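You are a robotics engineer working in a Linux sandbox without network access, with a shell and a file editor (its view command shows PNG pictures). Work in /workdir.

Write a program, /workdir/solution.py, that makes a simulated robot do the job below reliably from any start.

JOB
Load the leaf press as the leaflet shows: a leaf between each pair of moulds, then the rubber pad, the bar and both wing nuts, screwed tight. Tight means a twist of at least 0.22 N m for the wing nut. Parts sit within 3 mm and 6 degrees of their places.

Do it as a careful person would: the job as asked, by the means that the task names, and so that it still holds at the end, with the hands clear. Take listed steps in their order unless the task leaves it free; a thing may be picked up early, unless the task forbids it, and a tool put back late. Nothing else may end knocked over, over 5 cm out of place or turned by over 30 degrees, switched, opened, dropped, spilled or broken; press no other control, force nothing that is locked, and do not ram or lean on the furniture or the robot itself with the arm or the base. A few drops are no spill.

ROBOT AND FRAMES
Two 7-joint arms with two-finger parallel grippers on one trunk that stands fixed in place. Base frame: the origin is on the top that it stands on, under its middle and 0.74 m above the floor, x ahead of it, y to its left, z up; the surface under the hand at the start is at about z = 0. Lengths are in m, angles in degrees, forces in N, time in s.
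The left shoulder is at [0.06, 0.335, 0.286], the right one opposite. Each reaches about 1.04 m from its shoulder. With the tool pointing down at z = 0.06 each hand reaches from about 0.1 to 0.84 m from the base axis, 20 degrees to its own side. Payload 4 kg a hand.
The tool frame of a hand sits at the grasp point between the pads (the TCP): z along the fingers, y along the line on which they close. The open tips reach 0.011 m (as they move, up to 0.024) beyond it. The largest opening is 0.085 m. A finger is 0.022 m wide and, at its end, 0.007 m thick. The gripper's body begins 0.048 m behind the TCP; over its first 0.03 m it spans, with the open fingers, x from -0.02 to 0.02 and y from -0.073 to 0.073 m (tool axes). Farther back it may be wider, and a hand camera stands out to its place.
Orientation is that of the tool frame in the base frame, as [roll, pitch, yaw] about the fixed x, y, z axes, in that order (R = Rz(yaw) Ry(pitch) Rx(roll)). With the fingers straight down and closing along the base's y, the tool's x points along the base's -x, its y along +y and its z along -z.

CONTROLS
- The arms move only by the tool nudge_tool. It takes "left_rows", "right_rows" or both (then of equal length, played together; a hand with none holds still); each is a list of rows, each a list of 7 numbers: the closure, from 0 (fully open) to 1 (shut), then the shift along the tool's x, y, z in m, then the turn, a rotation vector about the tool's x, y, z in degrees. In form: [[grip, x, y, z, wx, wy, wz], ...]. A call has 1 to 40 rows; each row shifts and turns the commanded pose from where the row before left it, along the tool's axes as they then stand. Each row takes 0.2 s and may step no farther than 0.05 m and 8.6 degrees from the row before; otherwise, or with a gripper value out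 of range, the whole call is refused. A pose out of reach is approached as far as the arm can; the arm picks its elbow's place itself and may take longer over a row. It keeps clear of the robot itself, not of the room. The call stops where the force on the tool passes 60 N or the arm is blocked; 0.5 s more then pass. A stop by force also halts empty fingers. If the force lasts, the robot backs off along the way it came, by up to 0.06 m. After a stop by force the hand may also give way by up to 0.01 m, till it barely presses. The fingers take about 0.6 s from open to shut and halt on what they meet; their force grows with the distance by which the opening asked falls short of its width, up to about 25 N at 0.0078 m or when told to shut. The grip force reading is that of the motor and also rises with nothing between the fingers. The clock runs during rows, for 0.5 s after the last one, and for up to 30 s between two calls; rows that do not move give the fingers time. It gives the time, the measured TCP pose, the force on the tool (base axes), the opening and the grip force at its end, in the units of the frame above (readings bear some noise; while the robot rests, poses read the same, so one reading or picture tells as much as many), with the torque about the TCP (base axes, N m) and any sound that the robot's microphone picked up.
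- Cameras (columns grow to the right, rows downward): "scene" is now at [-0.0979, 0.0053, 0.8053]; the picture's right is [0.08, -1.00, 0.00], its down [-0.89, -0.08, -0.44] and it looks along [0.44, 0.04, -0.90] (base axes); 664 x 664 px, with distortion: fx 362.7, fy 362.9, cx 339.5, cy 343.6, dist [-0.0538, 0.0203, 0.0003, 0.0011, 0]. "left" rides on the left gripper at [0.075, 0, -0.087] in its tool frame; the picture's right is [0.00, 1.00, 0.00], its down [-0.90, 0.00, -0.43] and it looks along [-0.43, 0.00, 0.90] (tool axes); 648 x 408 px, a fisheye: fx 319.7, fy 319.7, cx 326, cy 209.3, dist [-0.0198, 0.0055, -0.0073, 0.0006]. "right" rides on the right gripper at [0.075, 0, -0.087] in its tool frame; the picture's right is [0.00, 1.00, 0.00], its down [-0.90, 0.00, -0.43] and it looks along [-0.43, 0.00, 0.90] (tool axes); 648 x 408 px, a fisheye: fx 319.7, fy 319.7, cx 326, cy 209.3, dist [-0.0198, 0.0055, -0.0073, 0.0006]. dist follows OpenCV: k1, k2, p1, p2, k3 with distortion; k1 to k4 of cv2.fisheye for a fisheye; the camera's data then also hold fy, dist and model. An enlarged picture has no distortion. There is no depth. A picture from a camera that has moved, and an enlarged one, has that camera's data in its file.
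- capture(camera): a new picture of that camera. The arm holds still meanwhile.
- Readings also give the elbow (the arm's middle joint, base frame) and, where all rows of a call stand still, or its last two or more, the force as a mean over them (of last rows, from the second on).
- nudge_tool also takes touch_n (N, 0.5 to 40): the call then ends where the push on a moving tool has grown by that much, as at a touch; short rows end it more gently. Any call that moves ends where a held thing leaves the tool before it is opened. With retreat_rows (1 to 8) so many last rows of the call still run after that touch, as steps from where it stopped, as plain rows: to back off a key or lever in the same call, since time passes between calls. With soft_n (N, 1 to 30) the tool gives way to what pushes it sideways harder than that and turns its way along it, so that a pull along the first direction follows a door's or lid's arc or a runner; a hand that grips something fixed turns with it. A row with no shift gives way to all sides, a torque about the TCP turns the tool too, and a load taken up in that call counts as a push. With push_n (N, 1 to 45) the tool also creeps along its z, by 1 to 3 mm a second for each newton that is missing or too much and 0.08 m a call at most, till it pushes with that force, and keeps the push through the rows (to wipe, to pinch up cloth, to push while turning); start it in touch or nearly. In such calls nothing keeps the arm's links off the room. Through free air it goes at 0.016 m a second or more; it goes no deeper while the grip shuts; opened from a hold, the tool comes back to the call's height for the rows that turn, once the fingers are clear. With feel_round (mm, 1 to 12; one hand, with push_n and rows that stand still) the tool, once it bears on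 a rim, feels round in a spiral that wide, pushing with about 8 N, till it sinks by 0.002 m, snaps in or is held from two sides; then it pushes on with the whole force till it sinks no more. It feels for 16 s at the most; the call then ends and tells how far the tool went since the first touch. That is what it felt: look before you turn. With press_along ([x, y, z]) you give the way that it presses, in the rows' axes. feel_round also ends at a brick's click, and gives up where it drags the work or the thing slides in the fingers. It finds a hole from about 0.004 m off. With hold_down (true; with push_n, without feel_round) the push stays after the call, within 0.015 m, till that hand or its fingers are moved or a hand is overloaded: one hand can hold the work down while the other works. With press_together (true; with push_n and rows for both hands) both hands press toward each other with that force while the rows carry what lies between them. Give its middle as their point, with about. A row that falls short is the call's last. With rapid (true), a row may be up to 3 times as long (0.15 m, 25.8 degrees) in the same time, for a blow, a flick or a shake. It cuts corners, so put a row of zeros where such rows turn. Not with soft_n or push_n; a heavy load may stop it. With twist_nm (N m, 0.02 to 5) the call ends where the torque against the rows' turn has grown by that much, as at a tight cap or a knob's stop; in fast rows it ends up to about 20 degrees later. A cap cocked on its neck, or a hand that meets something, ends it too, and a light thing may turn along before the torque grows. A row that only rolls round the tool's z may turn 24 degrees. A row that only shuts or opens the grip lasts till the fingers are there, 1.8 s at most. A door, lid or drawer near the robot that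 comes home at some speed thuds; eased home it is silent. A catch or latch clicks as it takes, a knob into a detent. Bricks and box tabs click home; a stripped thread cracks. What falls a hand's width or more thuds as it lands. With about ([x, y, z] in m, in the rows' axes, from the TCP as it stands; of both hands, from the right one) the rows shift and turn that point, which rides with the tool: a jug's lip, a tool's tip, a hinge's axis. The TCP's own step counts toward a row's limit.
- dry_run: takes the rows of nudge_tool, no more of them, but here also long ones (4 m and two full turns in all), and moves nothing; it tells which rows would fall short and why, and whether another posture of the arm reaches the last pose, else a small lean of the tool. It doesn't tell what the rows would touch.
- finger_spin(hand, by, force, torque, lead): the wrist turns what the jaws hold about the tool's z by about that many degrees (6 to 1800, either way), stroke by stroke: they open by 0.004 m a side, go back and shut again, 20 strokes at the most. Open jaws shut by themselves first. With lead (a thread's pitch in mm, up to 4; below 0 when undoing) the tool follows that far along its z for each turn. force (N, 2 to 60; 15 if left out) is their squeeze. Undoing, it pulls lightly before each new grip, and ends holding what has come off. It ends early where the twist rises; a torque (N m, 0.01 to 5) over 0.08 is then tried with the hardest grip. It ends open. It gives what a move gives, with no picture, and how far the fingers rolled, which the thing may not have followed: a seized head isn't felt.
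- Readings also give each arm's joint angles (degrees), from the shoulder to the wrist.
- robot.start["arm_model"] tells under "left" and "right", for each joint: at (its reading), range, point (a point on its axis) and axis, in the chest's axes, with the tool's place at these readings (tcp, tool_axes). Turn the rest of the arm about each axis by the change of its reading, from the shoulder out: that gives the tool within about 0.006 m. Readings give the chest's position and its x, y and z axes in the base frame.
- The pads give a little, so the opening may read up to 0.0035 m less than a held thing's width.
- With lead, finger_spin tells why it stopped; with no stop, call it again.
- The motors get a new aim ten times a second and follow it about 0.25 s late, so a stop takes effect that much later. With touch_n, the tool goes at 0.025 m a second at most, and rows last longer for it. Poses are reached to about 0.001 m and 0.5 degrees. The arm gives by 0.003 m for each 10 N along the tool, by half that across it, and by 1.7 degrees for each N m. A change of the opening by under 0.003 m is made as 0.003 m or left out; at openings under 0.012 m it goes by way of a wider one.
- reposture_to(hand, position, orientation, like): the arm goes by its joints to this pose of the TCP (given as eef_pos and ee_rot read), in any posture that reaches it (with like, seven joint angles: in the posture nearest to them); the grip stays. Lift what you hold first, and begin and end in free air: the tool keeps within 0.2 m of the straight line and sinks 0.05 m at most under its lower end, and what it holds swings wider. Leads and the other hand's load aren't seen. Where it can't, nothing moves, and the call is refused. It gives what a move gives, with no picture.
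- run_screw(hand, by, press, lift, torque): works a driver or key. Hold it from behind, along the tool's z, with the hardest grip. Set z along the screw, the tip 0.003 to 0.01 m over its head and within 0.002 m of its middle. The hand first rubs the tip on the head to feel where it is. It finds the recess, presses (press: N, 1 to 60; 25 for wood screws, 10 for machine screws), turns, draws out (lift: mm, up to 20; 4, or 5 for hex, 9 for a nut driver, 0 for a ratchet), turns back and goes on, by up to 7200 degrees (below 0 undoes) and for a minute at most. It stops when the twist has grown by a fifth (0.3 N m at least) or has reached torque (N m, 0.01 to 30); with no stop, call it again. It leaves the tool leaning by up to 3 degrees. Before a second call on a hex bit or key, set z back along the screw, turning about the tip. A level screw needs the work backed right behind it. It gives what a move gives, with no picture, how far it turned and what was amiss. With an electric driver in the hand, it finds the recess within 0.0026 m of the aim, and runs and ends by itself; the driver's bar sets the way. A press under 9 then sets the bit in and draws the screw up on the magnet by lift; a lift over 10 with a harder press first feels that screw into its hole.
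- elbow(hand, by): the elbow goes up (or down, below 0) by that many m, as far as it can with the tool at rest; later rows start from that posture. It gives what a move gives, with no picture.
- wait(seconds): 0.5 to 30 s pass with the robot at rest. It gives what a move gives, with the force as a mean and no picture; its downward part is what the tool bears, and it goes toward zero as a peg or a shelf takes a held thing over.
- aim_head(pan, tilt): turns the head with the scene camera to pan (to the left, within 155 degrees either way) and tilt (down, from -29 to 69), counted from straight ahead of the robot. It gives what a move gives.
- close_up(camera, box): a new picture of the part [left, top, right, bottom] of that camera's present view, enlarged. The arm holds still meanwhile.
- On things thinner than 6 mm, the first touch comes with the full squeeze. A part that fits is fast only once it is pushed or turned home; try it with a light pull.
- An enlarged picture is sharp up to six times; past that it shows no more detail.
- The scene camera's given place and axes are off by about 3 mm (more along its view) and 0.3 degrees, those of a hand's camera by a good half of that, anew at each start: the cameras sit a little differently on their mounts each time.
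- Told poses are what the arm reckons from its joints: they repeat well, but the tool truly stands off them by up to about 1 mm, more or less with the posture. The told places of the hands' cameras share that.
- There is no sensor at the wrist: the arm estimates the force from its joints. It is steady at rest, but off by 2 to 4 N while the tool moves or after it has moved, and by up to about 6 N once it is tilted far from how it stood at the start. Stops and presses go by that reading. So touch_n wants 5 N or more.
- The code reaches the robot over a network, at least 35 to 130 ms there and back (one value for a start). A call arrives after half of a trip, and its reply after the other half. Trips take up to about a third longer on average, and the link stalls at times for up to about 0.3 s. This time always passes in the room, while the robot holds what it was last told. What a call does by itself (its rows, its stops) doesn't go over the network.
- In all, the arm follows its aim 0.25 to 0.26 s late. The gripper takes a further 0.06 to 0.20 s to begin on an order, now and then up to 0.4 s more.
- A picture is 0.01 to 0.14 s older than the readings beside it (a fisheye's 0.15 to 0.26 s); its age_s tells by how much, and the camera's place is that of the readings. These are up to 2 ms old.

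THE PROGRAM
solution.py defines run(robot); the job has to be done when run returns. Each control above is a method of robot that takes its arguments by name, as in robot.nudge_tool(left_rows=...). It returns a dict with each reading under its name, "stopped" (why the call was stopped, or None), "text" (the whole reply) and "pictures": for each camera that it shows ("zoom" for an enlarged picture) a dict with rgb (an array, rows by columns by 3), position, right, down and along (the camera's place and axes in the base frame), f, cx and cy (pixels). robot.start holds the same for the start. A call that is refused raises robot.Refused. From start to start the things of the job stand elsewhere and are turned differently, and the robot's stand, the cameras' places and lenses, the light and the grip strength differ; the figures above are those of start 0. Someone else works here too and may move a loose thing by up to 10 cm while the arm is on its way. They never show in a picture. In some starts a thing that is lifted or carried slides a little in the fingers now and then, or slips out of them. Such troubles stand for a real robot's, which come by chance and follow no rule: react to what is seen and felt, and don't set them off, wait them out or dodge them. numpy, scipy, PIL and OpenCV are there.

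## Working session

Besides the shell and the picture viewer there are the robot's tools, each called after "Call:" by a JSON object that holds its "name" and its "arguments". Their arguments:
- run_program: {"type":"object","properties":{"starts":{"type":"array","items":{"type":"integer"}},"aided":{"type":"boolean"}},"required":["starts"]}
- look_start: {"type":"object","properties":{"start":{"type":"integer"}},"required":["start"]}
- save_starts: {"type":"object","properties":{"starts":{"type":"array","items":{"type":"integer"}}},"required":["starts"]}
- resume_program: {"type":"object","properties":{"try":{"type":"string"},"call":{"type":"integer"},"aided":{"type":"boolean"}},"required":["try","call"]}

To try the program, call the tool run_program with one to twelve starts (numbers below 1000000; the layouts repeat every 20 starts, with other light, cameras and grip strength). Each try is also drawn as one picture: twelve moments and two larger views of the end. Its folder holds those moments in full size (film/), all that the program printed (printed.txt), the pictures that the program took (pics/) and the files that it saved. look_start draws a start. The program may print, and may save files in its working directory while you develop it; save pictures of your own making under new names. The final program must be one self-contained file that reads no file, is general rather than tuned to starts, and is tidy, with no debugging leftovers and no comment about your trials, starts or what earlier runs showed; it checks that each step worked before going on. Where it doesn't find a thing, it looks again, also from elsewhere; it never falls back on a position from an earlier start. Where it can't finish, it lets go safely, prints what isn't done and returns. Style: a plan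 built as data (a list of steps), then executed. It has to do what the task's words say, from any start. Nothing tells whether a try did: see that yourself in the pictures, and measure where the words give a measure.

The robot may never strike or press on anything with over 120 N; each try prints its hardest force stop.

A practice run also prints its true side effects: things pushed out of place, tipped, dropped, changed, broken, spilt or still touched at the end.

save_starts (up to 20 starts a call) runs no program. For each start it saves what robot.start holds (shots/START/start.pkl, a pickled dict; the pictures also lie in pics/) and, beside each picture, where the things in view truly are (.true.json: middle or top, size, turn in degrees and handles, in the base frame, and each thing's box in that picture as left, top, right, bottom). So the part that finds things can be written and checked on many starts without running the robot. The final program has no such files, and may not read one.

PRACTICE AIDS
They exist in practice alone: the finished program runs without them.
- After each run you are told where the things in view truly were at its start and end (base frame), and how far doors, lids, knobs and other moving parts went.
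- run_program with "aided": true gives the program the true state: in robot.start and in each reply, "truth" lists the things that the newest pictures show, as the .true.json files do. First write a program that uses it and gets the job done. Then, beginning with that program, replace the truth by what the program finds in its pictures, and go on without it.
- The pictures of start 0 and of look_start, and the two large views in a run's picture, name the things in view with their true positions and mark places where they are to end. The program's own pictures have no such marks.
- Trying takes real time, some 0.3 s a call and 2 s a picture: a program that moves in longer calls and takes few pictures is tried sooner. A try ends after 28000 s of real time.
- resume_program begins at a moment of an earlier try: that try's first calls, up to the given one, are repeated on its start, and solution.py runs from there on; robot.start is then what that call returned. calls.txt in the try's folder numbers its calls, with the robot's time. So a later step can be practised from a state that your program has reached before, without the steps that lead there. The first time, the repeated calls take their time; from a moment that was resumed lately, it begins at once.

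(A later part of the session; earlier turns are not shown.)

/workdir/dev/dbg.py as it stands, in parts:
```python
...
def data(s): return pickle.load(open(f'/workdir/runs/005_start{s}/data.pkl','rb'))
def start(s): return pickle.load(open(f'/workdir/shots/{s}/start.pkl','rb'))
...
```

```bash
cd /workdir && cat dev/src/c_vision.py dev/src/d_find.py
```

```text
# ---------------------------------------------------------------- pictures

class View:
    """A picture with its camera, standing at `frame` or else where the robot says."""

    def __init__(self, picture, frame=None, hidden_by=()):
        self.picture, self.frame, self.hidden_by = picture, frame, list(hidden_by)
        self.rgb = np.asarray(picture["rgb"], np.float32)
        if frame is None:
            u, _, v = np.linalg.svd(np.array([picture[k] for k in ("right", "down", "along")]).T)
            self.frame = pose(*picture["position"])
            self.frame[:3, :3] = u @ v
        self.eye = self.frame[:3, 3]
        self.smooth = cv2.GaussianBlur(self.rgb, (0, 0), 0.8)

    def project(self, points):
        return project(self.picture, moved(inverse(self.frame), points))

    def shows(self, pixels, margin=3):
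        height, width = self.rgb.shape[:2]
        return np.all((pixels >= margin) & (pixels < [width - margin, height - margin]), -1)

    def at(self, pixels):
        pixels = pixels.astype(np.float32)
        return cv2.remap(self.smooth, pixels[..., 0], pixels[..., 1], cv2.INTER_CUBIC,
                         borderMode=cv2.BORDER_REPLICATE)

    def visible(self, points):
        seen = self.shows(self.project(points))
        for place, solid in self.hidden_by:
            back = inverse(place)
            seen &= ~solid.hides(moved(back, points), moved(back, self.eye))
        return seen

    def colour(self, points):
        return np.median(self.at(self.project(points)[None])[0], 0)


def project(lens_data, points):
    """Pixels of points given in a camera's axes."""
    flat = points[..., :2] / np.maximum(points[..., 2:], 1e-3)
    k = lens_data.get("dist")
    if k is not None and lens_data.get("model") == "fisheye":
        angle = np.arctan2(np.linalg.norm(points[..., :2], axis=-1, keepdims=True), points[..., 2:])
        angle = np.minimum(angle, 1.4)
        flat = unit(points[..., :2]) * angle * np.polyval([*k[::-1], 1], angle ** 2)
    elif k is not None:
        x, y = flat[..., 0], flat[..., 1]
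        r2 = x * x + y * y
        gain = np.polyval([k[4], k[1], k[0], 1], np.minimum(r2, 3.0))
        flat = np.stack([x * gain + 2 * k[2] * x * y + k[3] * (r2 + 2 * x * x),
                         y * gain + 2 * k[3] * x * y + k[2] * (r2 + 2 * y * y)], -1)
    focal = [lens_data["f"], lens_data.get("fy", lens_data["f"])]
    return flat * focal + [lens_data["cx"], lens_data["cy"]]


class Chart:
    """A view redrawn square to the xy plane of a frame, true for things in that plane."""

    def __init__(self, view, frame, half, step):
        self.view, self.frame, self.step = view, frame, step
        counts = np.round(np.broadcast_to(half, 2) / step).astype(int)
        grid = np.mgrid[-counts[0]:counts[0] + 1, -counts[1]:counts[1] + 1].transpose(1, 2, 0)
        self.grid = np.dstack([grid * step, np.zeros(grid.shape[:2])])
        self.points = moved(frame, self.grid)
        self.rgb = np.maximum(view.at(view.project(self.points)), 0)
        seen = view.visible(self.points.reshape(-1, 3)).reshape(grid.shape[:2])
        self.seen = cv2.erode(seen.astype(np.uint8), np.ones((5, 5))) > 0
        level = np.median(self.rgb[self.seen]) if self.seen.any() else 100.0
        tone = cv2.GaussianBlur(np.log(self.rgb + 0.3 * level + 1), (0, 0), 0.8)
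        dx, dy = cv2.Sobel(tone, -1, 0, 1), cv2.Sobel(tone, -1, 1, 0)
        edges = np.dstack([(dx * dx - dy * dy).sum(2), 2 * (dx * dy).sum(2)])
        size = np.linalg.norm(edges, axis=2)
        grain = np.median(size[self.seen]) if self.seen.any() else 1.0
        self.edges = (edges * (self.seen / (size + 12 * grain + 1e-4))[..., None]).astype(np.float32)

    def match(self, shape, attitudes, count=1, apart=0.02):
        """Best places (score, frame) for a shape, tried in these attitudes to the chart."""
        best = np.full(self.seen.shape, -1.0, np.float32)
        which = np.zeros(self.seen.shape, int)
        eye = moved(inverse(self.frame), self.view.eye)

        def on_chart(points):
            return (eye + (points - eye) * eye[2] / (eye[2] - points[:, 2:]))[:, :2]

        for index, attitude in enumerate(attitudes):
            points, tangents, weights = shape.outline(attitude, eye)
            spots = on_chart(moved(attitude, points))
            along = on_chart(moved(attitude, points + tangents * MM)) - spots
            weights = weights * np.linalg.norm(along, axis=1)
            angle = 2 * np.arctan2(along[:, 1], along[:, 0])
            cells = np.round(spots / self.step).astype(int)
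            reach = np.abs(cells).max(0)
            kernel = np.zeros((*(2 * reach + 1), 2), np.float32)
            np.add.at(kernel, tuple((cells + reach).T),
                      -np.c_[np.cos(angle), np.sin(angle)] * (weights / weights.sum())[:, None])
            score = sum(cv2.filter2D(self.edges[..., k], -1, kernel[..., k],
                                     borderType=cv2.BORDER_CONSTANT) for k in (0, 1))
            which[score > best] = index
            best = np.maximum(best, score)
        found = []
        for _ in range(count):
            cell = np.unravel_index(best.argmax(), best.shape)
            found.append((float(best[cell]), self.frame @ pose(*self.grid[cell]) @ attitudes[which[cell]]))
            cv2.circle(best, (int(cell[1]), int(cell[0])), int(apart / self.step), -1.0, -1)
        return found


def edge_offsets(view, points, tangents, reach):
    """How far the picture's edges lie off these edge points, across them, in pixels."""
    pixels = view.project(points)
    along = view.project(points + tangents * 0.1 * MM) - pixels
    scale = view.picture["f"] / np.linalg.norm(points - view.eye, axis=1).mean()
    foreshortening = np.linalg.norm(along, axis=1) / (0.1 * MM * scale)
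    along = unit(along)
    across = along[:, ::-1] * [1, -1]
    reach = max(reach * scale, 1.5)
    steps = np.arange(-np.ceil(reach) - 2, np.ceil(reach) + 2.25, 0.5)
    lines = pixels[:, None] + steps[None, :, None] * across[:, None]
    profile = sum(view.at(lines + k * along[:, None]) for k in (-2, -1, 0, 1, 2)) / 5
    slope = np.linalg.norm(profile[:, 2:] - profile[:, :-2], axis=2)
    steps = steps[1:-1]
    peaks = np.zeros_like(slope)
    middle = slope[:, 1:-1]
    peaks[:, 1:-1] = middle * (middle >= slope[:, :-2]) * (middle > slope[:, 2:])
    pick = (peaks * np.exp(-(steps / reach) ** 2)).argmax(1).clip(1, len(steps) - 2)
    rows = np.arange(len(pick))
    before, peak, after = (slope[rows, pick + k] for k in (-1, 0, 1))
    offsets = steps[pick] + 0.25 * ((after - before) / np.maximum(2 * peak - before - after, 1e-6)).clip(-1, 1)
    clarity = peaks[rows, pick] ** 2 / (peaks[rows, pick] ** 2 + (0.02 * profile.mean((1, 2)) + 1.5) ** 2)
    return pixels, across, offsets, clarity, np.minimum(foreshortening, 1) * view.shows(pixels), scale


FLAT, LEVEL, FREE = (0, 1, 5), (0, 1, 2, 5), (0, 1, 2, 3, 4, 5)


def nudged(frame, change):
    """The frame shifted and turned (radians) about its origin, along the base axes."""
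    out = frame.copy()
    out[:3, :3] = Rotation.from_rotvec(change[3:]).as_matrix() @ frame[:3, :3]
    out[:3, 3] += change[:3]
    return out


def fit(shape, frame, views, freedom=LEVEL, reach=2 * MM, stiffness=0.02):
    """Move a shape until its edges lie on the pictures' edges.

    Returns the frame and the share of its visible edges that the pictures bear out.
    """
    prior = stiffness * np.array([1e6, 1e6, 1e6, 1e3, 1e3, 1e3])[list(freedom)]
    total, support = np.zeros(len(freedom)), 0.0
    for width in np.geomspace(reach, 0.35 * MM, 8):
        rows, errors, weights, agree, whole = [], [], [], 0.0, 1e-9
        for view in views:
            points, tangents, weight = shape.outline(frame, view.eye, view.hidden_by)
            if len(points) < 8:
                continue
            pixels, across, offsets, clarity, shown, scale = edge_offsets(
                view, moved(frame, points), tangents @ frame[:3, :3].T, width)
            shifts = [view.project(moved(nudged(frame, 1e-5 * np.eye(6)[k]), points)) - pixels
                      for k in freedom]
            rows.append(np.einsum("knj,nj->nk", shifts, across) / 1e-5)
            errors.append(offsets)
            spread = max(0.5 * width * scale, 0.7)
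            weights.append(weight * shown * clarity / (1 + (offsets / spread) ** 2))
            agree += np.sum(weight * shown * clarity * (np.abs(offsets) < max(0.4 * MM * scale, 1.2)))
            whole += np.sum(weight * shown)
        if whole < 5:
            return frame, 0.0
        rows, errors, weights = np.vstack(rows), np.hstack(errors), np.hstack(weights)
        step = np.linalg.solve(rows.T @ (rows * weights[:, None]) + np.diag(prior),
                               rows.T @ (weights * errors) - prior * total)
        total += step
        frame, support = nudged(frame, np.eye(6)[:, freedom] @ step), agree / whole
    return frame, support


# ---------------------------------------------------------------- finding things

def tint_of(view, points, table):
    red, green, blue = np.log((view.colour(points) + 4) / (table + 4))
    return green, red - green, green - blue


def has_tint(kind, frame, view, table):
    spots = rectangle(kind.length * 0.55, kind.width * (0.3 if kind is LEAF else 0.75))
    spots = np.vstack([spots, spots * [0.4, 1]])
    tint = tint_of(view, moved(frame, np.c_[spots, np.full(8, kind.height)]), table)
    return all(low <= value <= high for value, (low, high) in zip(tint, kind.tint))


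def table_colour(chart):
    colours = chart.rgb[chart.seen]
    order = np.argsort(colours.sum(1))
    return np.median(colours[order[len(order) // 2:len(order) * 9 // 10]], 0)


def find_parts(kind, view, zone, half, rest=None, least=0.5):
    """Frames of the parts of a kind that a view shows lying in a zone, best first."""
    rest = kind.rest if rest is None else rest
    step = 2 * MM if kind.length < 0.1 else 3 * MM
    chart = Chart(view, raised(zone, rest + kind.height), half, step)
    if not chart.seen.any():
        return []
    table = table_colour(chart)
    yaws = np.arange(0, 180, min(10.0, np.degrees(4 * step / kind.length)))
    attitudes = [pose(z=-kind.height, yaw=yaw) for yaw in yaws]
    found = []
    for score, frame in chart.match(kind.face, attitudes, 3 * kind.count + 9, kind.width / 2):
        if score > least and has_tint(kind, frame, view, table) and not any(
                gap_between(frame, other) < kind.width * 0.9 + kind.length * (kind.count == 1)
                for other in found):
            found.append(fit(kind.face, frame, [view], FLAT, reach=1.5 * step)[0])
    return found[:kind.count]


def find_press(view):
    chart = Chart(view, pose(0.35, 0, PLATE_TOP), (0.3, 0.45), 3 * MM)
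    attitudes = [pose(z=-PLATE_TOP, yaw=yaw) for yaw in np.arange(-30, 30, 1.5)]
    inside = np.c_[np.vstack([rectangle(0.07, 0.26), rectangle(0.02, 0.2)]), np.full(8, PLATE_TOP)]
    for score, frame in chart.match(PRESS_FACE, attitudes, 5):
        if score > 0.5 and tint_of(view, moved(frame, inside), table_colour(chart))[0] < -0.35:
            return fit(PRESS_FACE, frame, [view], FLAT, reach=4 * MM)[0]
    return None


def find_leaflet(view, press):
    """The frame of the middle of the leaflet's foot, or None."""
    best = []
    for depth in (0.12, 0.16, 0.2, 0.24):
        chart = Chart(view, press @ pose(x=depth) @ LEAFLET_LEAN, (0.42, 0.48), 4 * MM)
        best += chart.match(LEAFLET_FACE, [pose(yaw=yaw) for yaw in (-6, -3, 0, 3, 6)])
    score, frame = max(best, key=lambda hit: hit[0])
    if score < 0.25:
        return None
    sight = frame[:3, 3] - view.eye
    foot = pose(*(view.eye - sight * view.eye[2] / sight[2]), yaw=yaw_of(press))
    for reach in (12 * MM, 6 * MM):
        foot = fit(LEAFLET_FACE, foot @ LEAFLET_LEAN, [view], FLAT, reach)[0] @ inverse(LEAFLET_LEAN)
    return foot


def specks(view, zone, half, known, count=6):
    """Places of small, lone things on the table that no known solid accounts for."""
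    chart = Chart(view, raised(zone, 0.01), half, 1.5 * MM)
    points = chart.points[::2, ::2]
    covered = np.zeros(points.shape[:2], bool)
    for frame, solid in known:
        back = inverse(frame)
        on_table = view.eye + (points - view.eye) * view.eye[2] / (view.eye[2] - 0.01)
        covered |= solid.hides(moved(back, on_table.reshape(-1, 3)), moved(back, view.eye)).reshape(covered.shape)
    covered = cv2.dilate(covered.astype(np.uint8), np.ones((7, 7))) > 0
    energy = cv2.blur(np.linalg.norm(chart.edges, axis=2) ** 2, (2, 2))[::2, ::2] * ~covered
    radius = np.hypot(*np.mgrid[-14:15, -14:15]) * 3
    core, ring = radius < 16, (radius > 28) & (radius < 40)
    score = cv2.filter2D(energy, -1, core / core.sum() - 2 * ring / ring.sum())
    places = []
    while len(places) < count and score.max() > 0.05:
        cell = np.unravel_index(score.argmax(), score.shape)
        places.append(points[cell])
        cv2.circle(score, (int(cell[1]), int(cell[0])), 10, 0.0, -1)
    return places


def find_nut(view, place, rest=0.0):
    """The frame of a wing nut near a place, standing or on its side, and the fit's worth."""
    chart = Chart(view, pose(place[0], place[1], rest + 0.011), 0.045, 0.6 * MM)
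    upright = [pose(z=-0.011, yaw=yaw) for yaw in range(0, 180, 8)]
    lying = [pose(z=-0.011, yaw=yaw) @ NUT_ON_SIDE @ pose(yaw=rock)
             for yaw in range(0, 360, 9) for rock in (0, 18, -18)]
    fits = []
    for attitudes in (upright, lying):
        frame = chart.match(NUT.shape, attitudes)[0][1]
        fits.append(fit(NUT.shape, frame, [view], FLAT, reach=1.5 * MM))
    return max(fits, key=lambda hit: hit[1])
```

```bash
cd /workdir && cat dev/dbg.py dev/lib0.py dev/e3.py dev/mont.py /tmp/a.py; ls runs start0 start0/pics
```

```text
import sys,pickle,glob,json,time
sys.path.insert(0,'/workdir/dev')
from mont import mont
for _f in sorted(glob.glob('/workdir/dev/src/*.py')): exec(compile(open(_f).read(),_f,'exec'))
np.set_printoptions(precision=2,suppress=True,linewidth=170)
STARTS=[0,1,2,3,5,7,9,10,15,17,18,19]
def data(s): return pickle.load(open(f'/workdir/runs/005_start{s}/data.pkl','rb'))
def start(s): return pickle.load(open(f'/workdir/shots/{s}/start.pkl','rb'))
def loadpic(f):
    f=f.replace('.png','').replace('.json',''); d=json.load(open(f+'.json')); d['rgb']=np.ascontiguousarray(cv2.imread(f+'.png')[...,::-1]); return d
def tool(st,h):
    r=st[h+'_ee_rot']; return pose(*st[h+'_eef_pos'],yaw=r[2],pitch=r[1],roll=r[0])
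def draw(view,items,scale=1,gamma=True):
    im=view.rgb[...,::-1]
    if gamma: im=255*(im/255)**(np.log(0.55)/np.log(np.clip(np.median(im)/255,0.05,0.9)))
    im=cv2.resize(np.ascontiguousarray(im).astype(np.uint8),None,fx=scale,fy=scale,interpolation=cv2.INTER_CUBIC)
    for shape,frame in items:
        p,t,w=shape.outline(frame,view.eye,view.hidden_by)
        if len(p)==0: continue
        for u in (view.project(moved(frame,p))+0.5)*scale-0.5:
            x,y=int(round(u[0])),int(round(u[1]))
            if 0<=x<im.shape[1] and 0<=y<im.shape[0]: im[y,x]=(255,0,255) 
    return im
def fmt(F): return '[%.1f %.1f %.1f | %.1f t%.1f]'%(*(F[:3,3]*1000),yaw_of(F),tilt_of(F))
def tune(make, P, free, items, iters=5, width=0.8*MM, verbose=True):
    """items: list of [views, frame, freedom]; refine shape params (dict, mm) jointly"""
    P=dict(P)
    for it in range(iters):
        S=make(**P); D=[]
        for k in free:
            for e in (0.002,-0.002):
                S2=make(**{**P,k:P[k]+e})
                if len(S2.points)==len(S.points): break
            D.append((S2.points-S.points)/e)
        A=np.eye(len(free))*1e-3; b=np.zeros(len(free)); ss=n=0
        for item in items:
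            views,F,fr=item
            F,sup=fit(S,F,views,fr,reach=width*1.5); item[1]=F
            Js,Ks,E,W=[],[],[],[]
            for v in views:
                p,t,w=S.outline(F,v.eye,v.hidden_by)
                from scipy.spatial import cKDTree
                idx=cKDTree(np.c_[S.points,S.tangents*1e-3]).query(np.c_[p,t*1e-3])[1]
                px,ac,off,cl,sh,sc=edge_offsets(v,moved(F,p),t@F[:3,:3].T,width)
                Js.append(np.einsum('knj,nj->nk',[v.project(moved(nudged(F,1e-5*np.eye(6)[k]),p))-px for k in fr],ac)/1e-5)
                Ks.append(np.einsum('knj,nj->nk',[v.project(moved(F,p+0.01*d[idx]))-px for d in D],ac)/0.01)
                E.append(off); W.append(w*sh*cl/(1+(off/max(0.5*width*sc,0.7))**2))
            J,K,E,W=np.vstack(Js),np.vstack(Ks),np.hstack(E),np.sqrt(np.hstack(W))
            J=J*W[:,None];K=K*W[:,None];E=E*W
            Kp=K-J@np.linalg.lstsq(J,K,rcond=None)[0]
            A+=Kp.T@Kp; b+=Kp.T@E; ss+=E@E; n+=W@W
        st=np.linalg.solve(A,b)
        for k,d in zip(free,st): P[k]+=float(np.clip(d,-1,1))
        if verbose and it in (0,iters-1): print('rms px %.3f'%np.sqrt(ss/n),{k:round(P[k],2) for k in free})
    return P
def hand_views(s, tags):
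    D=data(s); M={}
    for l in D['log']:
        if l['tag']=='fingers':
            T=tool(l['st'],l['hand']); F,sup=fit(PADS,T,[View(l['pic'],T@MOUNT)],(0,1,2),reach=5*MM,stiffness=0.001)
            F,sup=fit(PADS,F,[View(l['pic'],T@MOUNT)],(0,1,2)); assert sup>0.8,(s,sup)
            M[l['hand']]=inverse(F)@T@MOUNT
    out=[]
    for l in D['log']:
        if l['tag'] in tags:
            if l['hand']=='scene': out.append((View(l['pic']),None,l))
            else:
                T=tool(l['st'],l['hand']); out.append((View(l['pic'],T@M[l['hand']]),T,l))
    return out,D['truth']
def nearest(truth,name,p):
    return min((t for t in truth if t['name']==name),key=lambda t:np.hypot(*(np.array(t['centre'][:2])-p[:2])))
import numpy as np, cv2
from scipy.spatial.transform import Rotation as Rot
def down(yaw=0.0):
    return Rot.from_euler('z', yaw, degrees=True).as_matrix() @ np.diag([-1.,1,-1])
class B:
    def __init__(s, robot):
        s.r=robot; s.st=dict(robot.start); s.grip={'left':0,'right':0}
    def call(s, name, **k):
        o=getattr(s.r,name)(**k); s.st.update(o); return o
    def pose(s,h):
        return np.array(s.st[h+'_eef_pos']), Rot.from_euler('xyz', s.st[h+'_ee_rot'], degrees=True).as_matrix()
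    def rows(s,h,p,R,g=None,step=0.04,ang=8.0):
        p0,R0=s.pose(h)
        if g is not None: s.grip[h]=g
        if R is None: R=R0
        rv=Rot.from_matrix(R0.T@R).as_rotvec(); d=np.array(p)-p0
        n=max(1,int(np.ceil(max(np.linalg.norm(d)/step, np.degrees(np.linalg.norm(rv))/ang))))
        out=[]
        for i in range(n):
            Ri=R0@Rot.from_rotvec(rv*i/n).as_matrix()
            out.append([s.grip[h],*map(float,Ri.T@d/n),*map(float,np.degrees(rv)/n)])
        return out
    def go(s,h,p,R=None,g=None,step=0.04,**k):
        rows=s.rows(h,p,R,g,step)
        for i in range(0,len(rows),40):
            o=s.call('nudge_tool',**{h+'_rows':rows[i:i+40]},**k)
            if o['stopped']: print('STOP',o['stopped']); break
        return o
    def show(s,h,tag=''):
        print(tag,h,*[s.st[h+k] for k in ('_eef_pos','_ee_rot','_ft_force','_opening','_grip_force','_joint angles')])
    def view(s,h,pt,dist,yaw=0,pitch=0):
        R=down(yaw)@Rot.from_euler('y',pitch,degrees=True).as_matrix()
        cam=np.array(pt)-dist*(R@np.array([-0.43,0,0.903]))
        s.go(h,cam-R@np.array([0.075,0,-0.087]),R); s.show(h)
    def zoom(s,h,half):
        return s.call('close_up',camera=h,box=[326-half*1.5,209-half,326+half*1.5,209+half])
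import pickle
def run(robot):
    b=B(robot); T=robot.start['truth']; log=[]
    def rec(tag,h,o):
        p=o['pictures'].get('zoom') or o['pictures'][h]
        log.append(dict(tag=tag,hand=h,pic=p,st={k:v for k,v in b.st.items() if k not in('pictures','truth','text','arm_model')}))
    def things(n): return [t for t in T if t['name']==n]
    def cap(tag,h): rec(tag,h,b.call('capture',camera=h))
    def zoom(tag,h,box): rec(tag,h,b.call('close_up',camera=h,box=box))
    py=things('press bar')[0]['centre'][1]
    b.go('left',[0.29,py+0.3,0.33],down(0)); b.go('right',[0.29,py-0.27,0.33],down(0))
    b.call('aim_head',pan=0,tilt=60)
    cap('scene','scene'); zoom('scene_l','scene',[130,220,390,480]); zoom('scene_r','scene',[300,220,560,480])
    for h in ('left','right'):
        cap('survey',h); zoom('fingers',h,[166,200,486,400])
    b.go('right',[0.45,py-0.27,0.25],down(0)); cap('survey2','right')
    def zoom_at(tag,h,P,half):
        p,R=b.pose(h); q=R.T@(np.array(P)-p)-[0.075,0,-0.087]
        x,y,z=q[1],-0.903*q[0]-0.43*q[2],-0.43*q[0]+0.903*q[2]
        r=np.hypot(x,y); t=np.arctan2(r,z); u,v=326+319.7*t*x/r,209+319.7*t*y/r
        w=319.7*half/np.linalg.norm(q)
        zoom(tag,h,[max(0,u-w),max(0,v-w),min(648,u+w),min(408,v+w)])
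    for t in things('wing nut'):
        c=t['centre']; b.go('right',[c[0]+0.05,c[1],0.09],down(0)); zoom_at('nut','right',c,0.04)
    for h,n in (('right','upper mould'),('left','lower mould'),('left','leaf blank')):
        for t in things(n)[2:]:
            c=t['centre']; y=(t['yaw']+(90 if n=='leaf blank' else 0))
            y=(y+90)%180-90
            if h=='right' and y>20: y-=180
            if h=='left' and y<-20 : y+=180
            p,R=b.pose(h)
            if abs(y)>80: b.go(h,[c[0],c[1],0.12],down(y/2))
            b.go(h,[c[0],c[1],0.085],down(y)); zoom_at(n,h,c,0.06)
            if abs(y)>80: b.go(h,[c[0],c[1],0.12],down(y/2))
            b.go(h,[c[0],c[1],0.12],down(0))
    pickle.dump(dict(log=log,truth=T),open('data.pkl','wb'))
import sys, cv2, numpy as np
def mont(files, cols=2, out='/workdir/pics/m.png', scale=1.0):
    ims=[cv2.imread(f) if isinstance(f,str) else f for f in files]
    if scale!=1: ims=[cv2.resize(i,None,fx=scale,fy=scale,interpolation=cv2.INTER_AREA) for i in ims]
    H=max(i.shape[0] for i in ims); W=max(i.shape[1] for i in ims)
    rows=(len(ims)+cols-1)//cols
    M=np.zeros((rows*H,cols*W,3),np.uint8)
    for k,i in enumerate(ims):
        if i.ndim==2: i=cv2.cvtColor(i,cv2.COLOR_GRAY2BGR)
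        i=i.copy()
        if isinstance(files[k],str): cv2.putText(i,files[k].split('/')[-1][:-4],(3,12),0,0.4,(0,255,255),1)
        M[k//cols*H:k//cols*H+i.shape[0],k%cols*W:k%cols*W+i.shape[1]]=i
    cv2.imwrite(out,M)
if __name__=='__main__':
    mont(sys.argv[3:],int(sys.argv[1]),scale=float(sys.argv[2]))
exec(open('/workdir/dev/dbg.py').read())
NAME={LOWER:'lower mould',UPPER:'upper mould',LEAF:'leaf blank',PAD:'rubber pad',BAR:'press bar'}
ims=[]; tints={}
for s in STARTS:
    vs,tr=hand_views(s,['scene','scene_l','scene_r','nut']); t0=time.time()
    full,L,R=[v for v,_,_ in vs[:3]]
    press=find_press(full); lf=find_leaflet(full,press); out=[]; items=[(LEAFLET_FACE,lf@LEAFLET_LEAN)] if lf is not None else []
    known=[(press,x) for x in PRESS_SOLIDS[:2]+STUDS]+[(lf,LEAFLET_SOLID)]
    for kind,v,zone,half in ((LOWER,L,press@pose(y=0.3),0.3),(LEAF,L,press@pose(y=0.3),0.3),(UPPER,R,press@pose(y=-0.3),0.3),(PAD,full,press,(0.33,0.45)),(BAR,full,press,(0.33,0.45)),(RACK,full,press@pose(y=0.2),0.35)):
        fs=find_parts(kind,v,zone,half); e=[]
        for F in fs:
            items.append((kind.face,F)); known+=Part(kind,F).solids
            if kind in NAME:
                t=nearest(tr,NAME[kind],F[:3,3]); e.append('%.0f/%.0f'%(np.hypot(*(F[:2,3]-t['centre'][:2]))*1000,abs(wrapped(yaw_of(F)-t['yaw']-(90 if kind.count>1 else 0),180))))
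        out.append(kind.name[:3]+str(len(fs))+':'+','.join(e))
    sp=specks(R,press@pose(y=-0.3),0.32,known)
    out.append('specks '+','.join('%.0f'%(np.hypot(*(p[:2]-nearest(tr,'wing nut',p)['centre'][:2]))*1000) for p in sp))
    t1=time.time()
    for (v,T,l),t in zip(vs[3:],[t for t in tr if t['name']=='wing nut']):
        F,sup=find_nut(v,np.array(t['centre'])+0.005); out.append('N%d/%d %.2f'%(tilt_of(F),t['tilt'],sup))
    print(s,' '.join(out),'%.1fs %.1fs'%(t1-t0,time.time()-t1))
    ims.append(draw(full,items)[130:480,130:550])
mont(ims,4)
runs:
002_start0
003_start0
004_start0
005_start0
005_start1
005_start10
005_start15
005_start17
005_start18
005_start19
005_start2
005_start3
005_start5
005_start7
005_start9

start0:
pics

start0/pics:
000_left.json
000_left.png
000_right.json
000_right.png
000_scene.json
000_scene.png
```

View /workdir/start0/pics/000_scene.png

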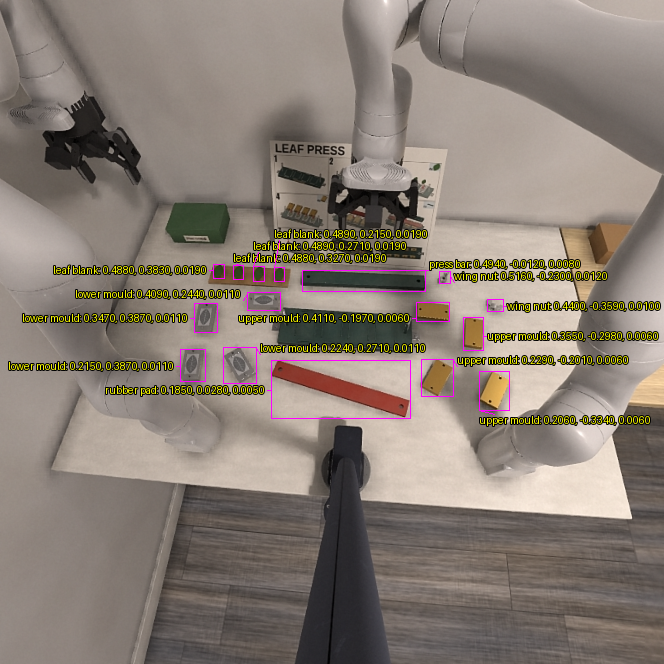

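```bash
cd /workdir && sed -i 's/+\[(lf,LEAFLET_SOLID)\]/+([(lf,LEAFLET_SOLID)] if lf is not None else [])/' /tmp/a.py && cp /tmp/a.py dev/t_scene.py && time python3 dev/t_scene.py
```

```text
0 low4:4/1,5/1,6/1,6/1 lea4:7/3,6/1,7/2,8/2 upp4:3/0,4/0,5/0,4/1 rub1:4/1 bar1:5/0 rac1: specks 12,11,232,378,91,195 N0/0 0.78 N89/90 0.94 3.9s 1.2s
1 low2:4/0,3/0 lea3:3/2,6/7,6/8 upp4:3/0,3/0,3/0,4/0 rub1:4/0 bar1:5/0 rac0: specks 7,360,11,189,338,354 N0/0 0.83 N0/0 0.86 3.8s 1.3s
2 low3:3/0,4/0,5/0 lea4:6/0,6/2,5/1,5/2 upp4:4/1,6/0,4/0,6/0 rub1:3/1 bar1:8/1 rac1: specks 15,18,366,272,258,100 N0/0 0.83 N89/90 0.69 4.0s 1.4s
3 low4:1/0,2/0,2/1,2/1 lea4:3/5,3/7,2/3,4/9 upp4:4/0,3/1,4/0,3/0 rub1:1/0 bar1:6/1 rac1: specks 4,7,322,180,346,365 N0/0 0.81 N89/90 0.91 4.0s 1.3s
5 low4:5/0,6/1,5/0,5/2 lea4:4/2,4/2,5/1,5/1 upp4:5/0,5/0,5/0,5/0 rub1:4/0 bar1:2/2 rac1: specks 2,324,349,181,12,420 N0/0 0.79 N89/90 0.91 4.0s 1.2s
7 low3:6/0,7/0,6/0 lea3:8/1,7/2,8/2 upp4:7/0,7/0,6/0,8/0 rub1:7/0 bar1:7/0 rac1: specks 10,342,17,384,333,175 N89/90 0.86 N0/0 0.78 3.9s 1.3s
9 low4:7/0,7/0,7/2,8/1 lea4:8/1,8/2,8/0,8/1 upp4:7/1,7/0,7/0,7/0 rub1:6/0 bar1:9/0 rac1: specks 13,486,593,64,211,276 N0/0 0.91 N0/0 0.90 3.8s 1.3s
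10 low4:4/0,5/0,5/0,5/1 lea4:4/0,4/1,5/1,4/1 upp4:4/0,4/0,4/0,4/0 rub1:5/0 bar1:4/0 rac1: specks 8,10,312,397,98,251 N89/90 0.82 N0/0 0.84 3.9s 1.3s
15 low4:2/1,1/0,2/0,2/0 lea4:2/1,2/1,3/0,3/1 upp4:3/0,3/0,3/0,3/0 rub1:1/0 bar1:5/1 rac1: specks 4,3,380,294,477,92 N89/90 0.91 N0/0 0.82 4.1s 1.3s
17 low1:2/0 lea4:2/2,2/0,2/1,2/1 upp4:1/0,1/1,2/0,1/0 rub1:2/0 bar1:3/1 rac1: specks 6,7,403,196,348,409 N89/90 0.94 N89/90 0.88 3.8s 1.3s
18 low4:7/0,9/1,8/1,7/1 lea4:5/9,9/2,10/1,6/11 upp4:4/1,4/1,4/0,5/0 rub1:5/0 bar1:5/0 rac1: specks 6,239,363,333,382,330 N89/90 0.79 N0/0 0.78 4.0s 1.3s
19 low4:5/0,5/0,5/1,4/1 lea4:6/7,6/1,6/1,6/9 upp4:5/0,5/0,5/0,297/87 rub1:6/1 bar1:10/0 rac1: specks 11,130,222,267,301,427 N89/90 0.96 N89/90 0.89 4.0s 1.3s
real	1m5.764s
user	1m18.238s
sys	0m0.322s
```

View /workdir/pics/m.png

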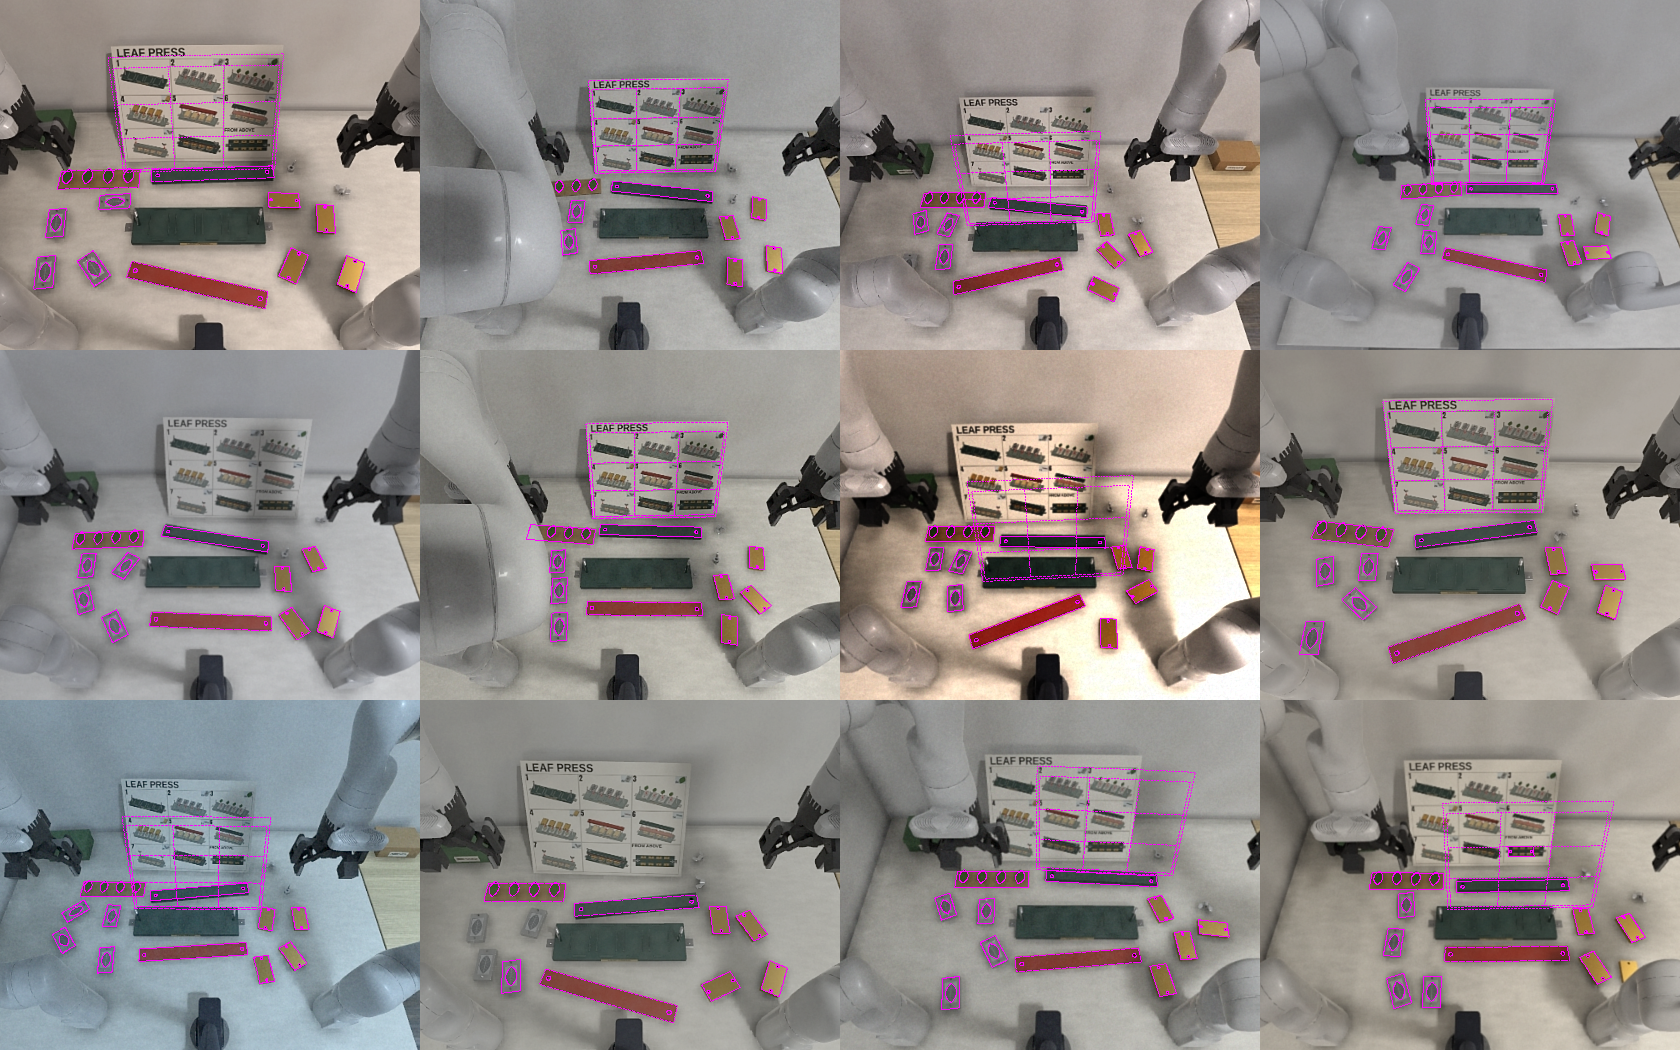

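```bash
cd /workdir && cat > /tmp/b.py <<'E'
exec(open('/workdir/dev/dbg.py').read())
s=start(0)
for side in ('left','right'):
    m=s['arm_model'][side]
    print(side,{k:v for k,v in m.items()})
for st in (1,7,3,17):
    D=data(st)
    for l in D['log']:
        if l['hand']!='scene' and l['tag']!='fingers':
            h=l['hand']; print(st,l['tag'][:6],h,l['st'][h+'_eef_pos'],l['st'][h+'_ee_rot'][2],l['st'][h+'_joint angles'])
E
python3 /tmp/b.py; head -30 runs/005_start0/calls.txt | cut -c1-200
```

```text
left {'at': [0.87, 16.81, 31.76, 81.88, -8.81, 83.8, -149.23], 'range': [[-175.0, 175.0], [-126.0, 126.0], [-175.0, 175.0], [2.0, 145.0], [-175.0, 175.0], [-117.0, 117.0], [-175.0, 175.0]], 'point': [[0.06, 0.33, -0.1283], [0.0601, 0.3354, 0.0], [0.121, 0.3408, 0.2014], [0.185, 0.3344, 0.4018], [0.3662, 0.4349, 0.3783], [0.4568, 0.4886, 0.3668], [0.4568, 0.4884, 0.1994]], 'axis': [[0.0, 0.0, -1.0], [0.0152, 0.9999, 0.0], [0.2891, -0.0044, 0.9573], [-0.4909, 0.8578, 0.1522], [0.8544, 0.5081, -0.1083], [-0.5112, 0.8595, -0.0001], [-0.0002, -0.0002, -1.0]], 'slides': [False, False, False, False, False, False, False], 'tcp': [0.4568, 0.4883, 0.0573], 'tool_axes': [[-1.0, 0.0005, 0.0002], [0.0005, 1.0, -0.0002], [-0.0002, -0.0002, -1.0]]}
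right {'at': [45.52, 18.9, 0.86, 79.32, -0.29, 81.78, 135.33], 'range': [[-175.0, 175.0], [-126.0, 126.0], [-175.0, 175.0], [2.0, 145.0], [-175.0, 175.0], [-117.0, 117.0], [-175.0, 175.0]], 'point': [[0.06, -0.33, -0.1283], [0.0638, -0.3338, 0.0], [0.1161, -0.2896, 0.1991], [0.1594, -0.2365, 0.3981], [0.3016, -0.0869, 0.3683], [0.3761, -0.0131, 0.3532], [0.3759, -0.013, 0.1857]], 'axis': [[0.0, 0.0, 1.0], [-0.7135, 0.7007, 0.0], [-0.2269, -0.2311, -0.9461], [-0.7034, 0.7108, -0.0049], [-0.704, -0.6957, 0.1428], [-0.7029, 0.7113, 0.0002], [0.0001, -0.0002, 1.0]], 'slides': [False, False, False, False, False, False, False], 'tcp': [0.3759, -0.0129, 0.0437], 'tool_axes': [[-1.0, 0.0002, 0.0001], [0.0002, 1.0, 0.0002], [-0.0001, 0.0002, -1.0]]}
1 survey left [0.2903, 0.1898, 0.3305] -179.9 [111.3, 33.5, 124.1, 108.5, -27.2, 91.7, -163.2]
1 survey right [0.29, -0.3799, 0.3298] -180.0 [42.9, -16.2, 41.2, 112.2, 10.7, 80.3, 175.3]
1 survey right [0.4498, -0.3813, 0.2506] -180.0 [119.5, -30.9, 104.0, 101.7, 31.5, 72.7, 156.5]
1 nut right [0.4708, -0.3397, 0.0899] -180.0 [138.5, -44.5, 122.3, 112.3, 48.7, 51.9, 137.9]
1 nut right [0.6016, -0.3577, 0.0904] -179.9 [146.4, -55.9, 124.8, 84.5, 48.2, 65.4, 149.7]
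1 upper  right [0.3214, -0.3086, 0.0852] 95.0 [151.7, -22.4, 144.4, 138.8, 31.0, 25.8, 61.5]
1 upper  right [0.3903, -0.4167, 0.0849] 76.0 [137.5, -28.8, 148.0, 124.9, 28.0, 33.1, 65.9]
1 lower  left [0.3792, 0.1653, 0.1138] -129.9 [70.6, 89.6, 122.7, 120.5, -71.7, 117.7, -175.5]
1 lower  left [0.3736, 0.2455, 0.0997] -111.6 [59.3, 91.1, 123.7, 127.5, -68.9, 117.0, -175.5]
1 leaf b left [0.4776, 0.1738, 0.0844] -174.7 [64.5, 79.9, 101.9, 105.8, -76.7, 98.6, -142.0]
1 leaf b left [0.4814, 0.1176, 0.0835] -174.9 [69.3, 79.8, 100.4, 100.6, -77.5, 97.9, -152.0]
7 survey left [0.2896, 0.2264, 0.3301] -179.9 [109.7, 32.3, 128.3, 110.7, -24.8, 90.6, -157.1]
7 survey right [0.2895, -0.3439, 0.3294] -179.9 [27.2, -12.8, 23.9, 112.5, 5.2, 79.3, 175.2]
7 survey right [0.45, -0.3442, 0.2501] -179.9 [126.8, -26.8, 110.5, 102.0, 26.6, 70.2, 156.3]
7 nut right [0.5541, -0.3052, 0.0897] 179.6 [150.7, -49.3, 129.1, 95.3, 44.1, 57.6, 142.6]
7 nut right [0.4348, -0.2748, 0.0904] -179.9 [149.1, -38.6, 127.3, 118.3, 44.4, 45.3, 130.8]
7 upper  right [0.2918, -0.2818, 0.0846] 94.9 [156.9, -20.6, 143.8, 142.8, 30.6, 23.5, 55.0]
7 upper  right [0.3929, -0.4036, 0.085] 79.3 [138.4, -29.4, 145.9, 124.9, 29.9, 33.8, 64.8]
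7 lower  left [0.3776, 0.2167, 0.1081] -118.7 [63.5, 90.3, 123.8, 124.7, -69.4, 117.4, -175.2]
7 lower  left [0.3744, 0.369, 0.0859] -164.9 [44.9, 72.7, 104.2, 129.9, -67.8, 89.2, -108.1]
7 leaf b left [0.4829, 0.1912, 0.0845] 175.2 [62.2, 77.5, 99.3, 105.8, -75.2, 95.9, -129.9]
7 leaf b left [0.4786, 0.1359, 0.0845] 175.4 [68.1, 78.8, 99.9, 102.4, -76.4, 97.1, -139.2]
3 survey left [0.2901, 0.15, 0.3303] 180.0 [17.3, -1.6, -19.7, 103.8, -0.5, 77.8, 143.1]
3 survey right [0.2899, -0.4201, 0.3298] -179.9 [-90.7, 42.2, -123.0, 108.6, 34.6, 96.4, 143.9]
3 survey right [0.4498, -0.4211, 0.2511] -179.9 [-61.5, 48.6, -93.1, 97.1, 48.6, 87.7, 144.2]
3 nut right [0.47, -0.3735, 0.0895] -179.8 [-48.7, 59.2, -76.2, 108.8, 63.2, 69.2, 128.9]
3 nut right [0.4703, -0.4757, 0.0892] 179.8 [-61.2, 62.0, -77.6, 104.9, 65.0, 71.9, 143.2]
3 upper  right [0.3265, -0.3229, 0.0856] 88.1 [-37.0, 28.7, -50.2, 135.6, 42.9, 32.6, 40.6]
3 upper  right [0.3271, -0.4492, 0.0849] 70.6 [-61.5, 31.4, -50.2, 131.2, 43.7, 35.6, 48.6]
3 lower  left [0.3613, 0.1585, 0.0859] -97.6 [28.8, 25.8, -0.8, 123.2, 0.7, 30.7, 67.5]
3 lower  left [0.2722, 0.292, 0.0845] -97.7 [8.0, 15.8, -2.5, 144.9, 2.4, 19.7, 85.1]
3 leaf b left [0.4714, 0.1173, 0.0853] -174.8 [15.7, 37.9, -17.4, 100.2, 15.1, 44.3, 134.3]
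3 leaf b left [0.475, 0.0606, 0.084] -175.1 [21.7, 41.4, -18.0, 93.2, 15.8, 48.4, 129.1]
17 survey left [0.2906, 0.2802, 0.3299] 180.0 [-45.3, -13.8, -42.8, 110.0, -9.5, 80.3, -175.1]
17 survey right [0.29, -0.2906, 0.3296] -179.9 [28.3, -11.2, 15.0, 111.8, 2.9, 79.0, 165.9]
17 survey right [0.4505, -0.2902, 0.2501] -179.9 [7.4, 14.9, 2.3, 100.0, -0.7, 65.3, 175.3]
17 nut right [0.5215, -0.198, 0.0913] -179.9 [13.7, 37.4, -3.2, 97.0, 2.6, 45.7, 162.0]
17 nut right [0.5555, -0.2147, 0.0995] -176.4 [6.9, 45.7, -9.1, 79.1, 5.0, 64.7, 167.3]
17 upper  right [0.3507, -0.2365, 0.0847] 90.0 [29.1, 22.9, 14.6, 130.5, -11.8, 27.9, 84.8]
17 upper  right [0.334, -0.3167, 0.0848] 115.6 [10.2, 20.1, 9.6, 135.8, -7.9, 24.6, 121.6]
17 lower  left [0.3422, 0.2521, 0.0903] -105.5 [-123.7, -92.7, -55.4, 131.0, -68.0, 117.4, -175.2]
17 lower  left [0.3277, 0.3971, 0.0844] -86.0 [-146.9, -81.6, -66.2, 134.0, -67.2, 100.3, -169.2]
17 leaf b left [0.4428, 0.2617, 0.0857] 179.1 [-125.2, -74.2, -81.5, 113.7, -72.1, 91.4, -118.9]
17 leaf b left [0.4423, 0.2054, 0.085] 179.2 [-118.1, -75.2, -81.4, 111.1, -73.0, 92.7, -128.5]
1 3.1 s nudge_tool
2 5.4 s nudge_tool
3 6.5 s aim_head
4 6.5 s capture
5 6.6 s close_up
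6 6.7 s close_up
7 6.7 s capture
8 6.8 s close_up
9 6.8 s capture
10 6.9 s close_up
11 8.6 s nudge_tool
12 8.7 s capture
13 11.2 s nudge_tool
14 11.2 s close_up
15 13.3 s nudge_tool
16 13.4 s close_up
17 15.1 s nudge_tool
18 15.1 s close_up
19 15.9 s nudge_tool
20 17.6 s nudge_tool
21 19.6 s nudge_tool
22 19.6 s close_up
23 21.4 s nudge_tool
24 23.3 s nudge_tool
25 26.0 s nudge_tool
26 26.0 s close_up
27 26.9 s nudge_tool
28 28.7 s nudge_tool
29 30.7 s nudge_tool
30 30.7 s close_up
```

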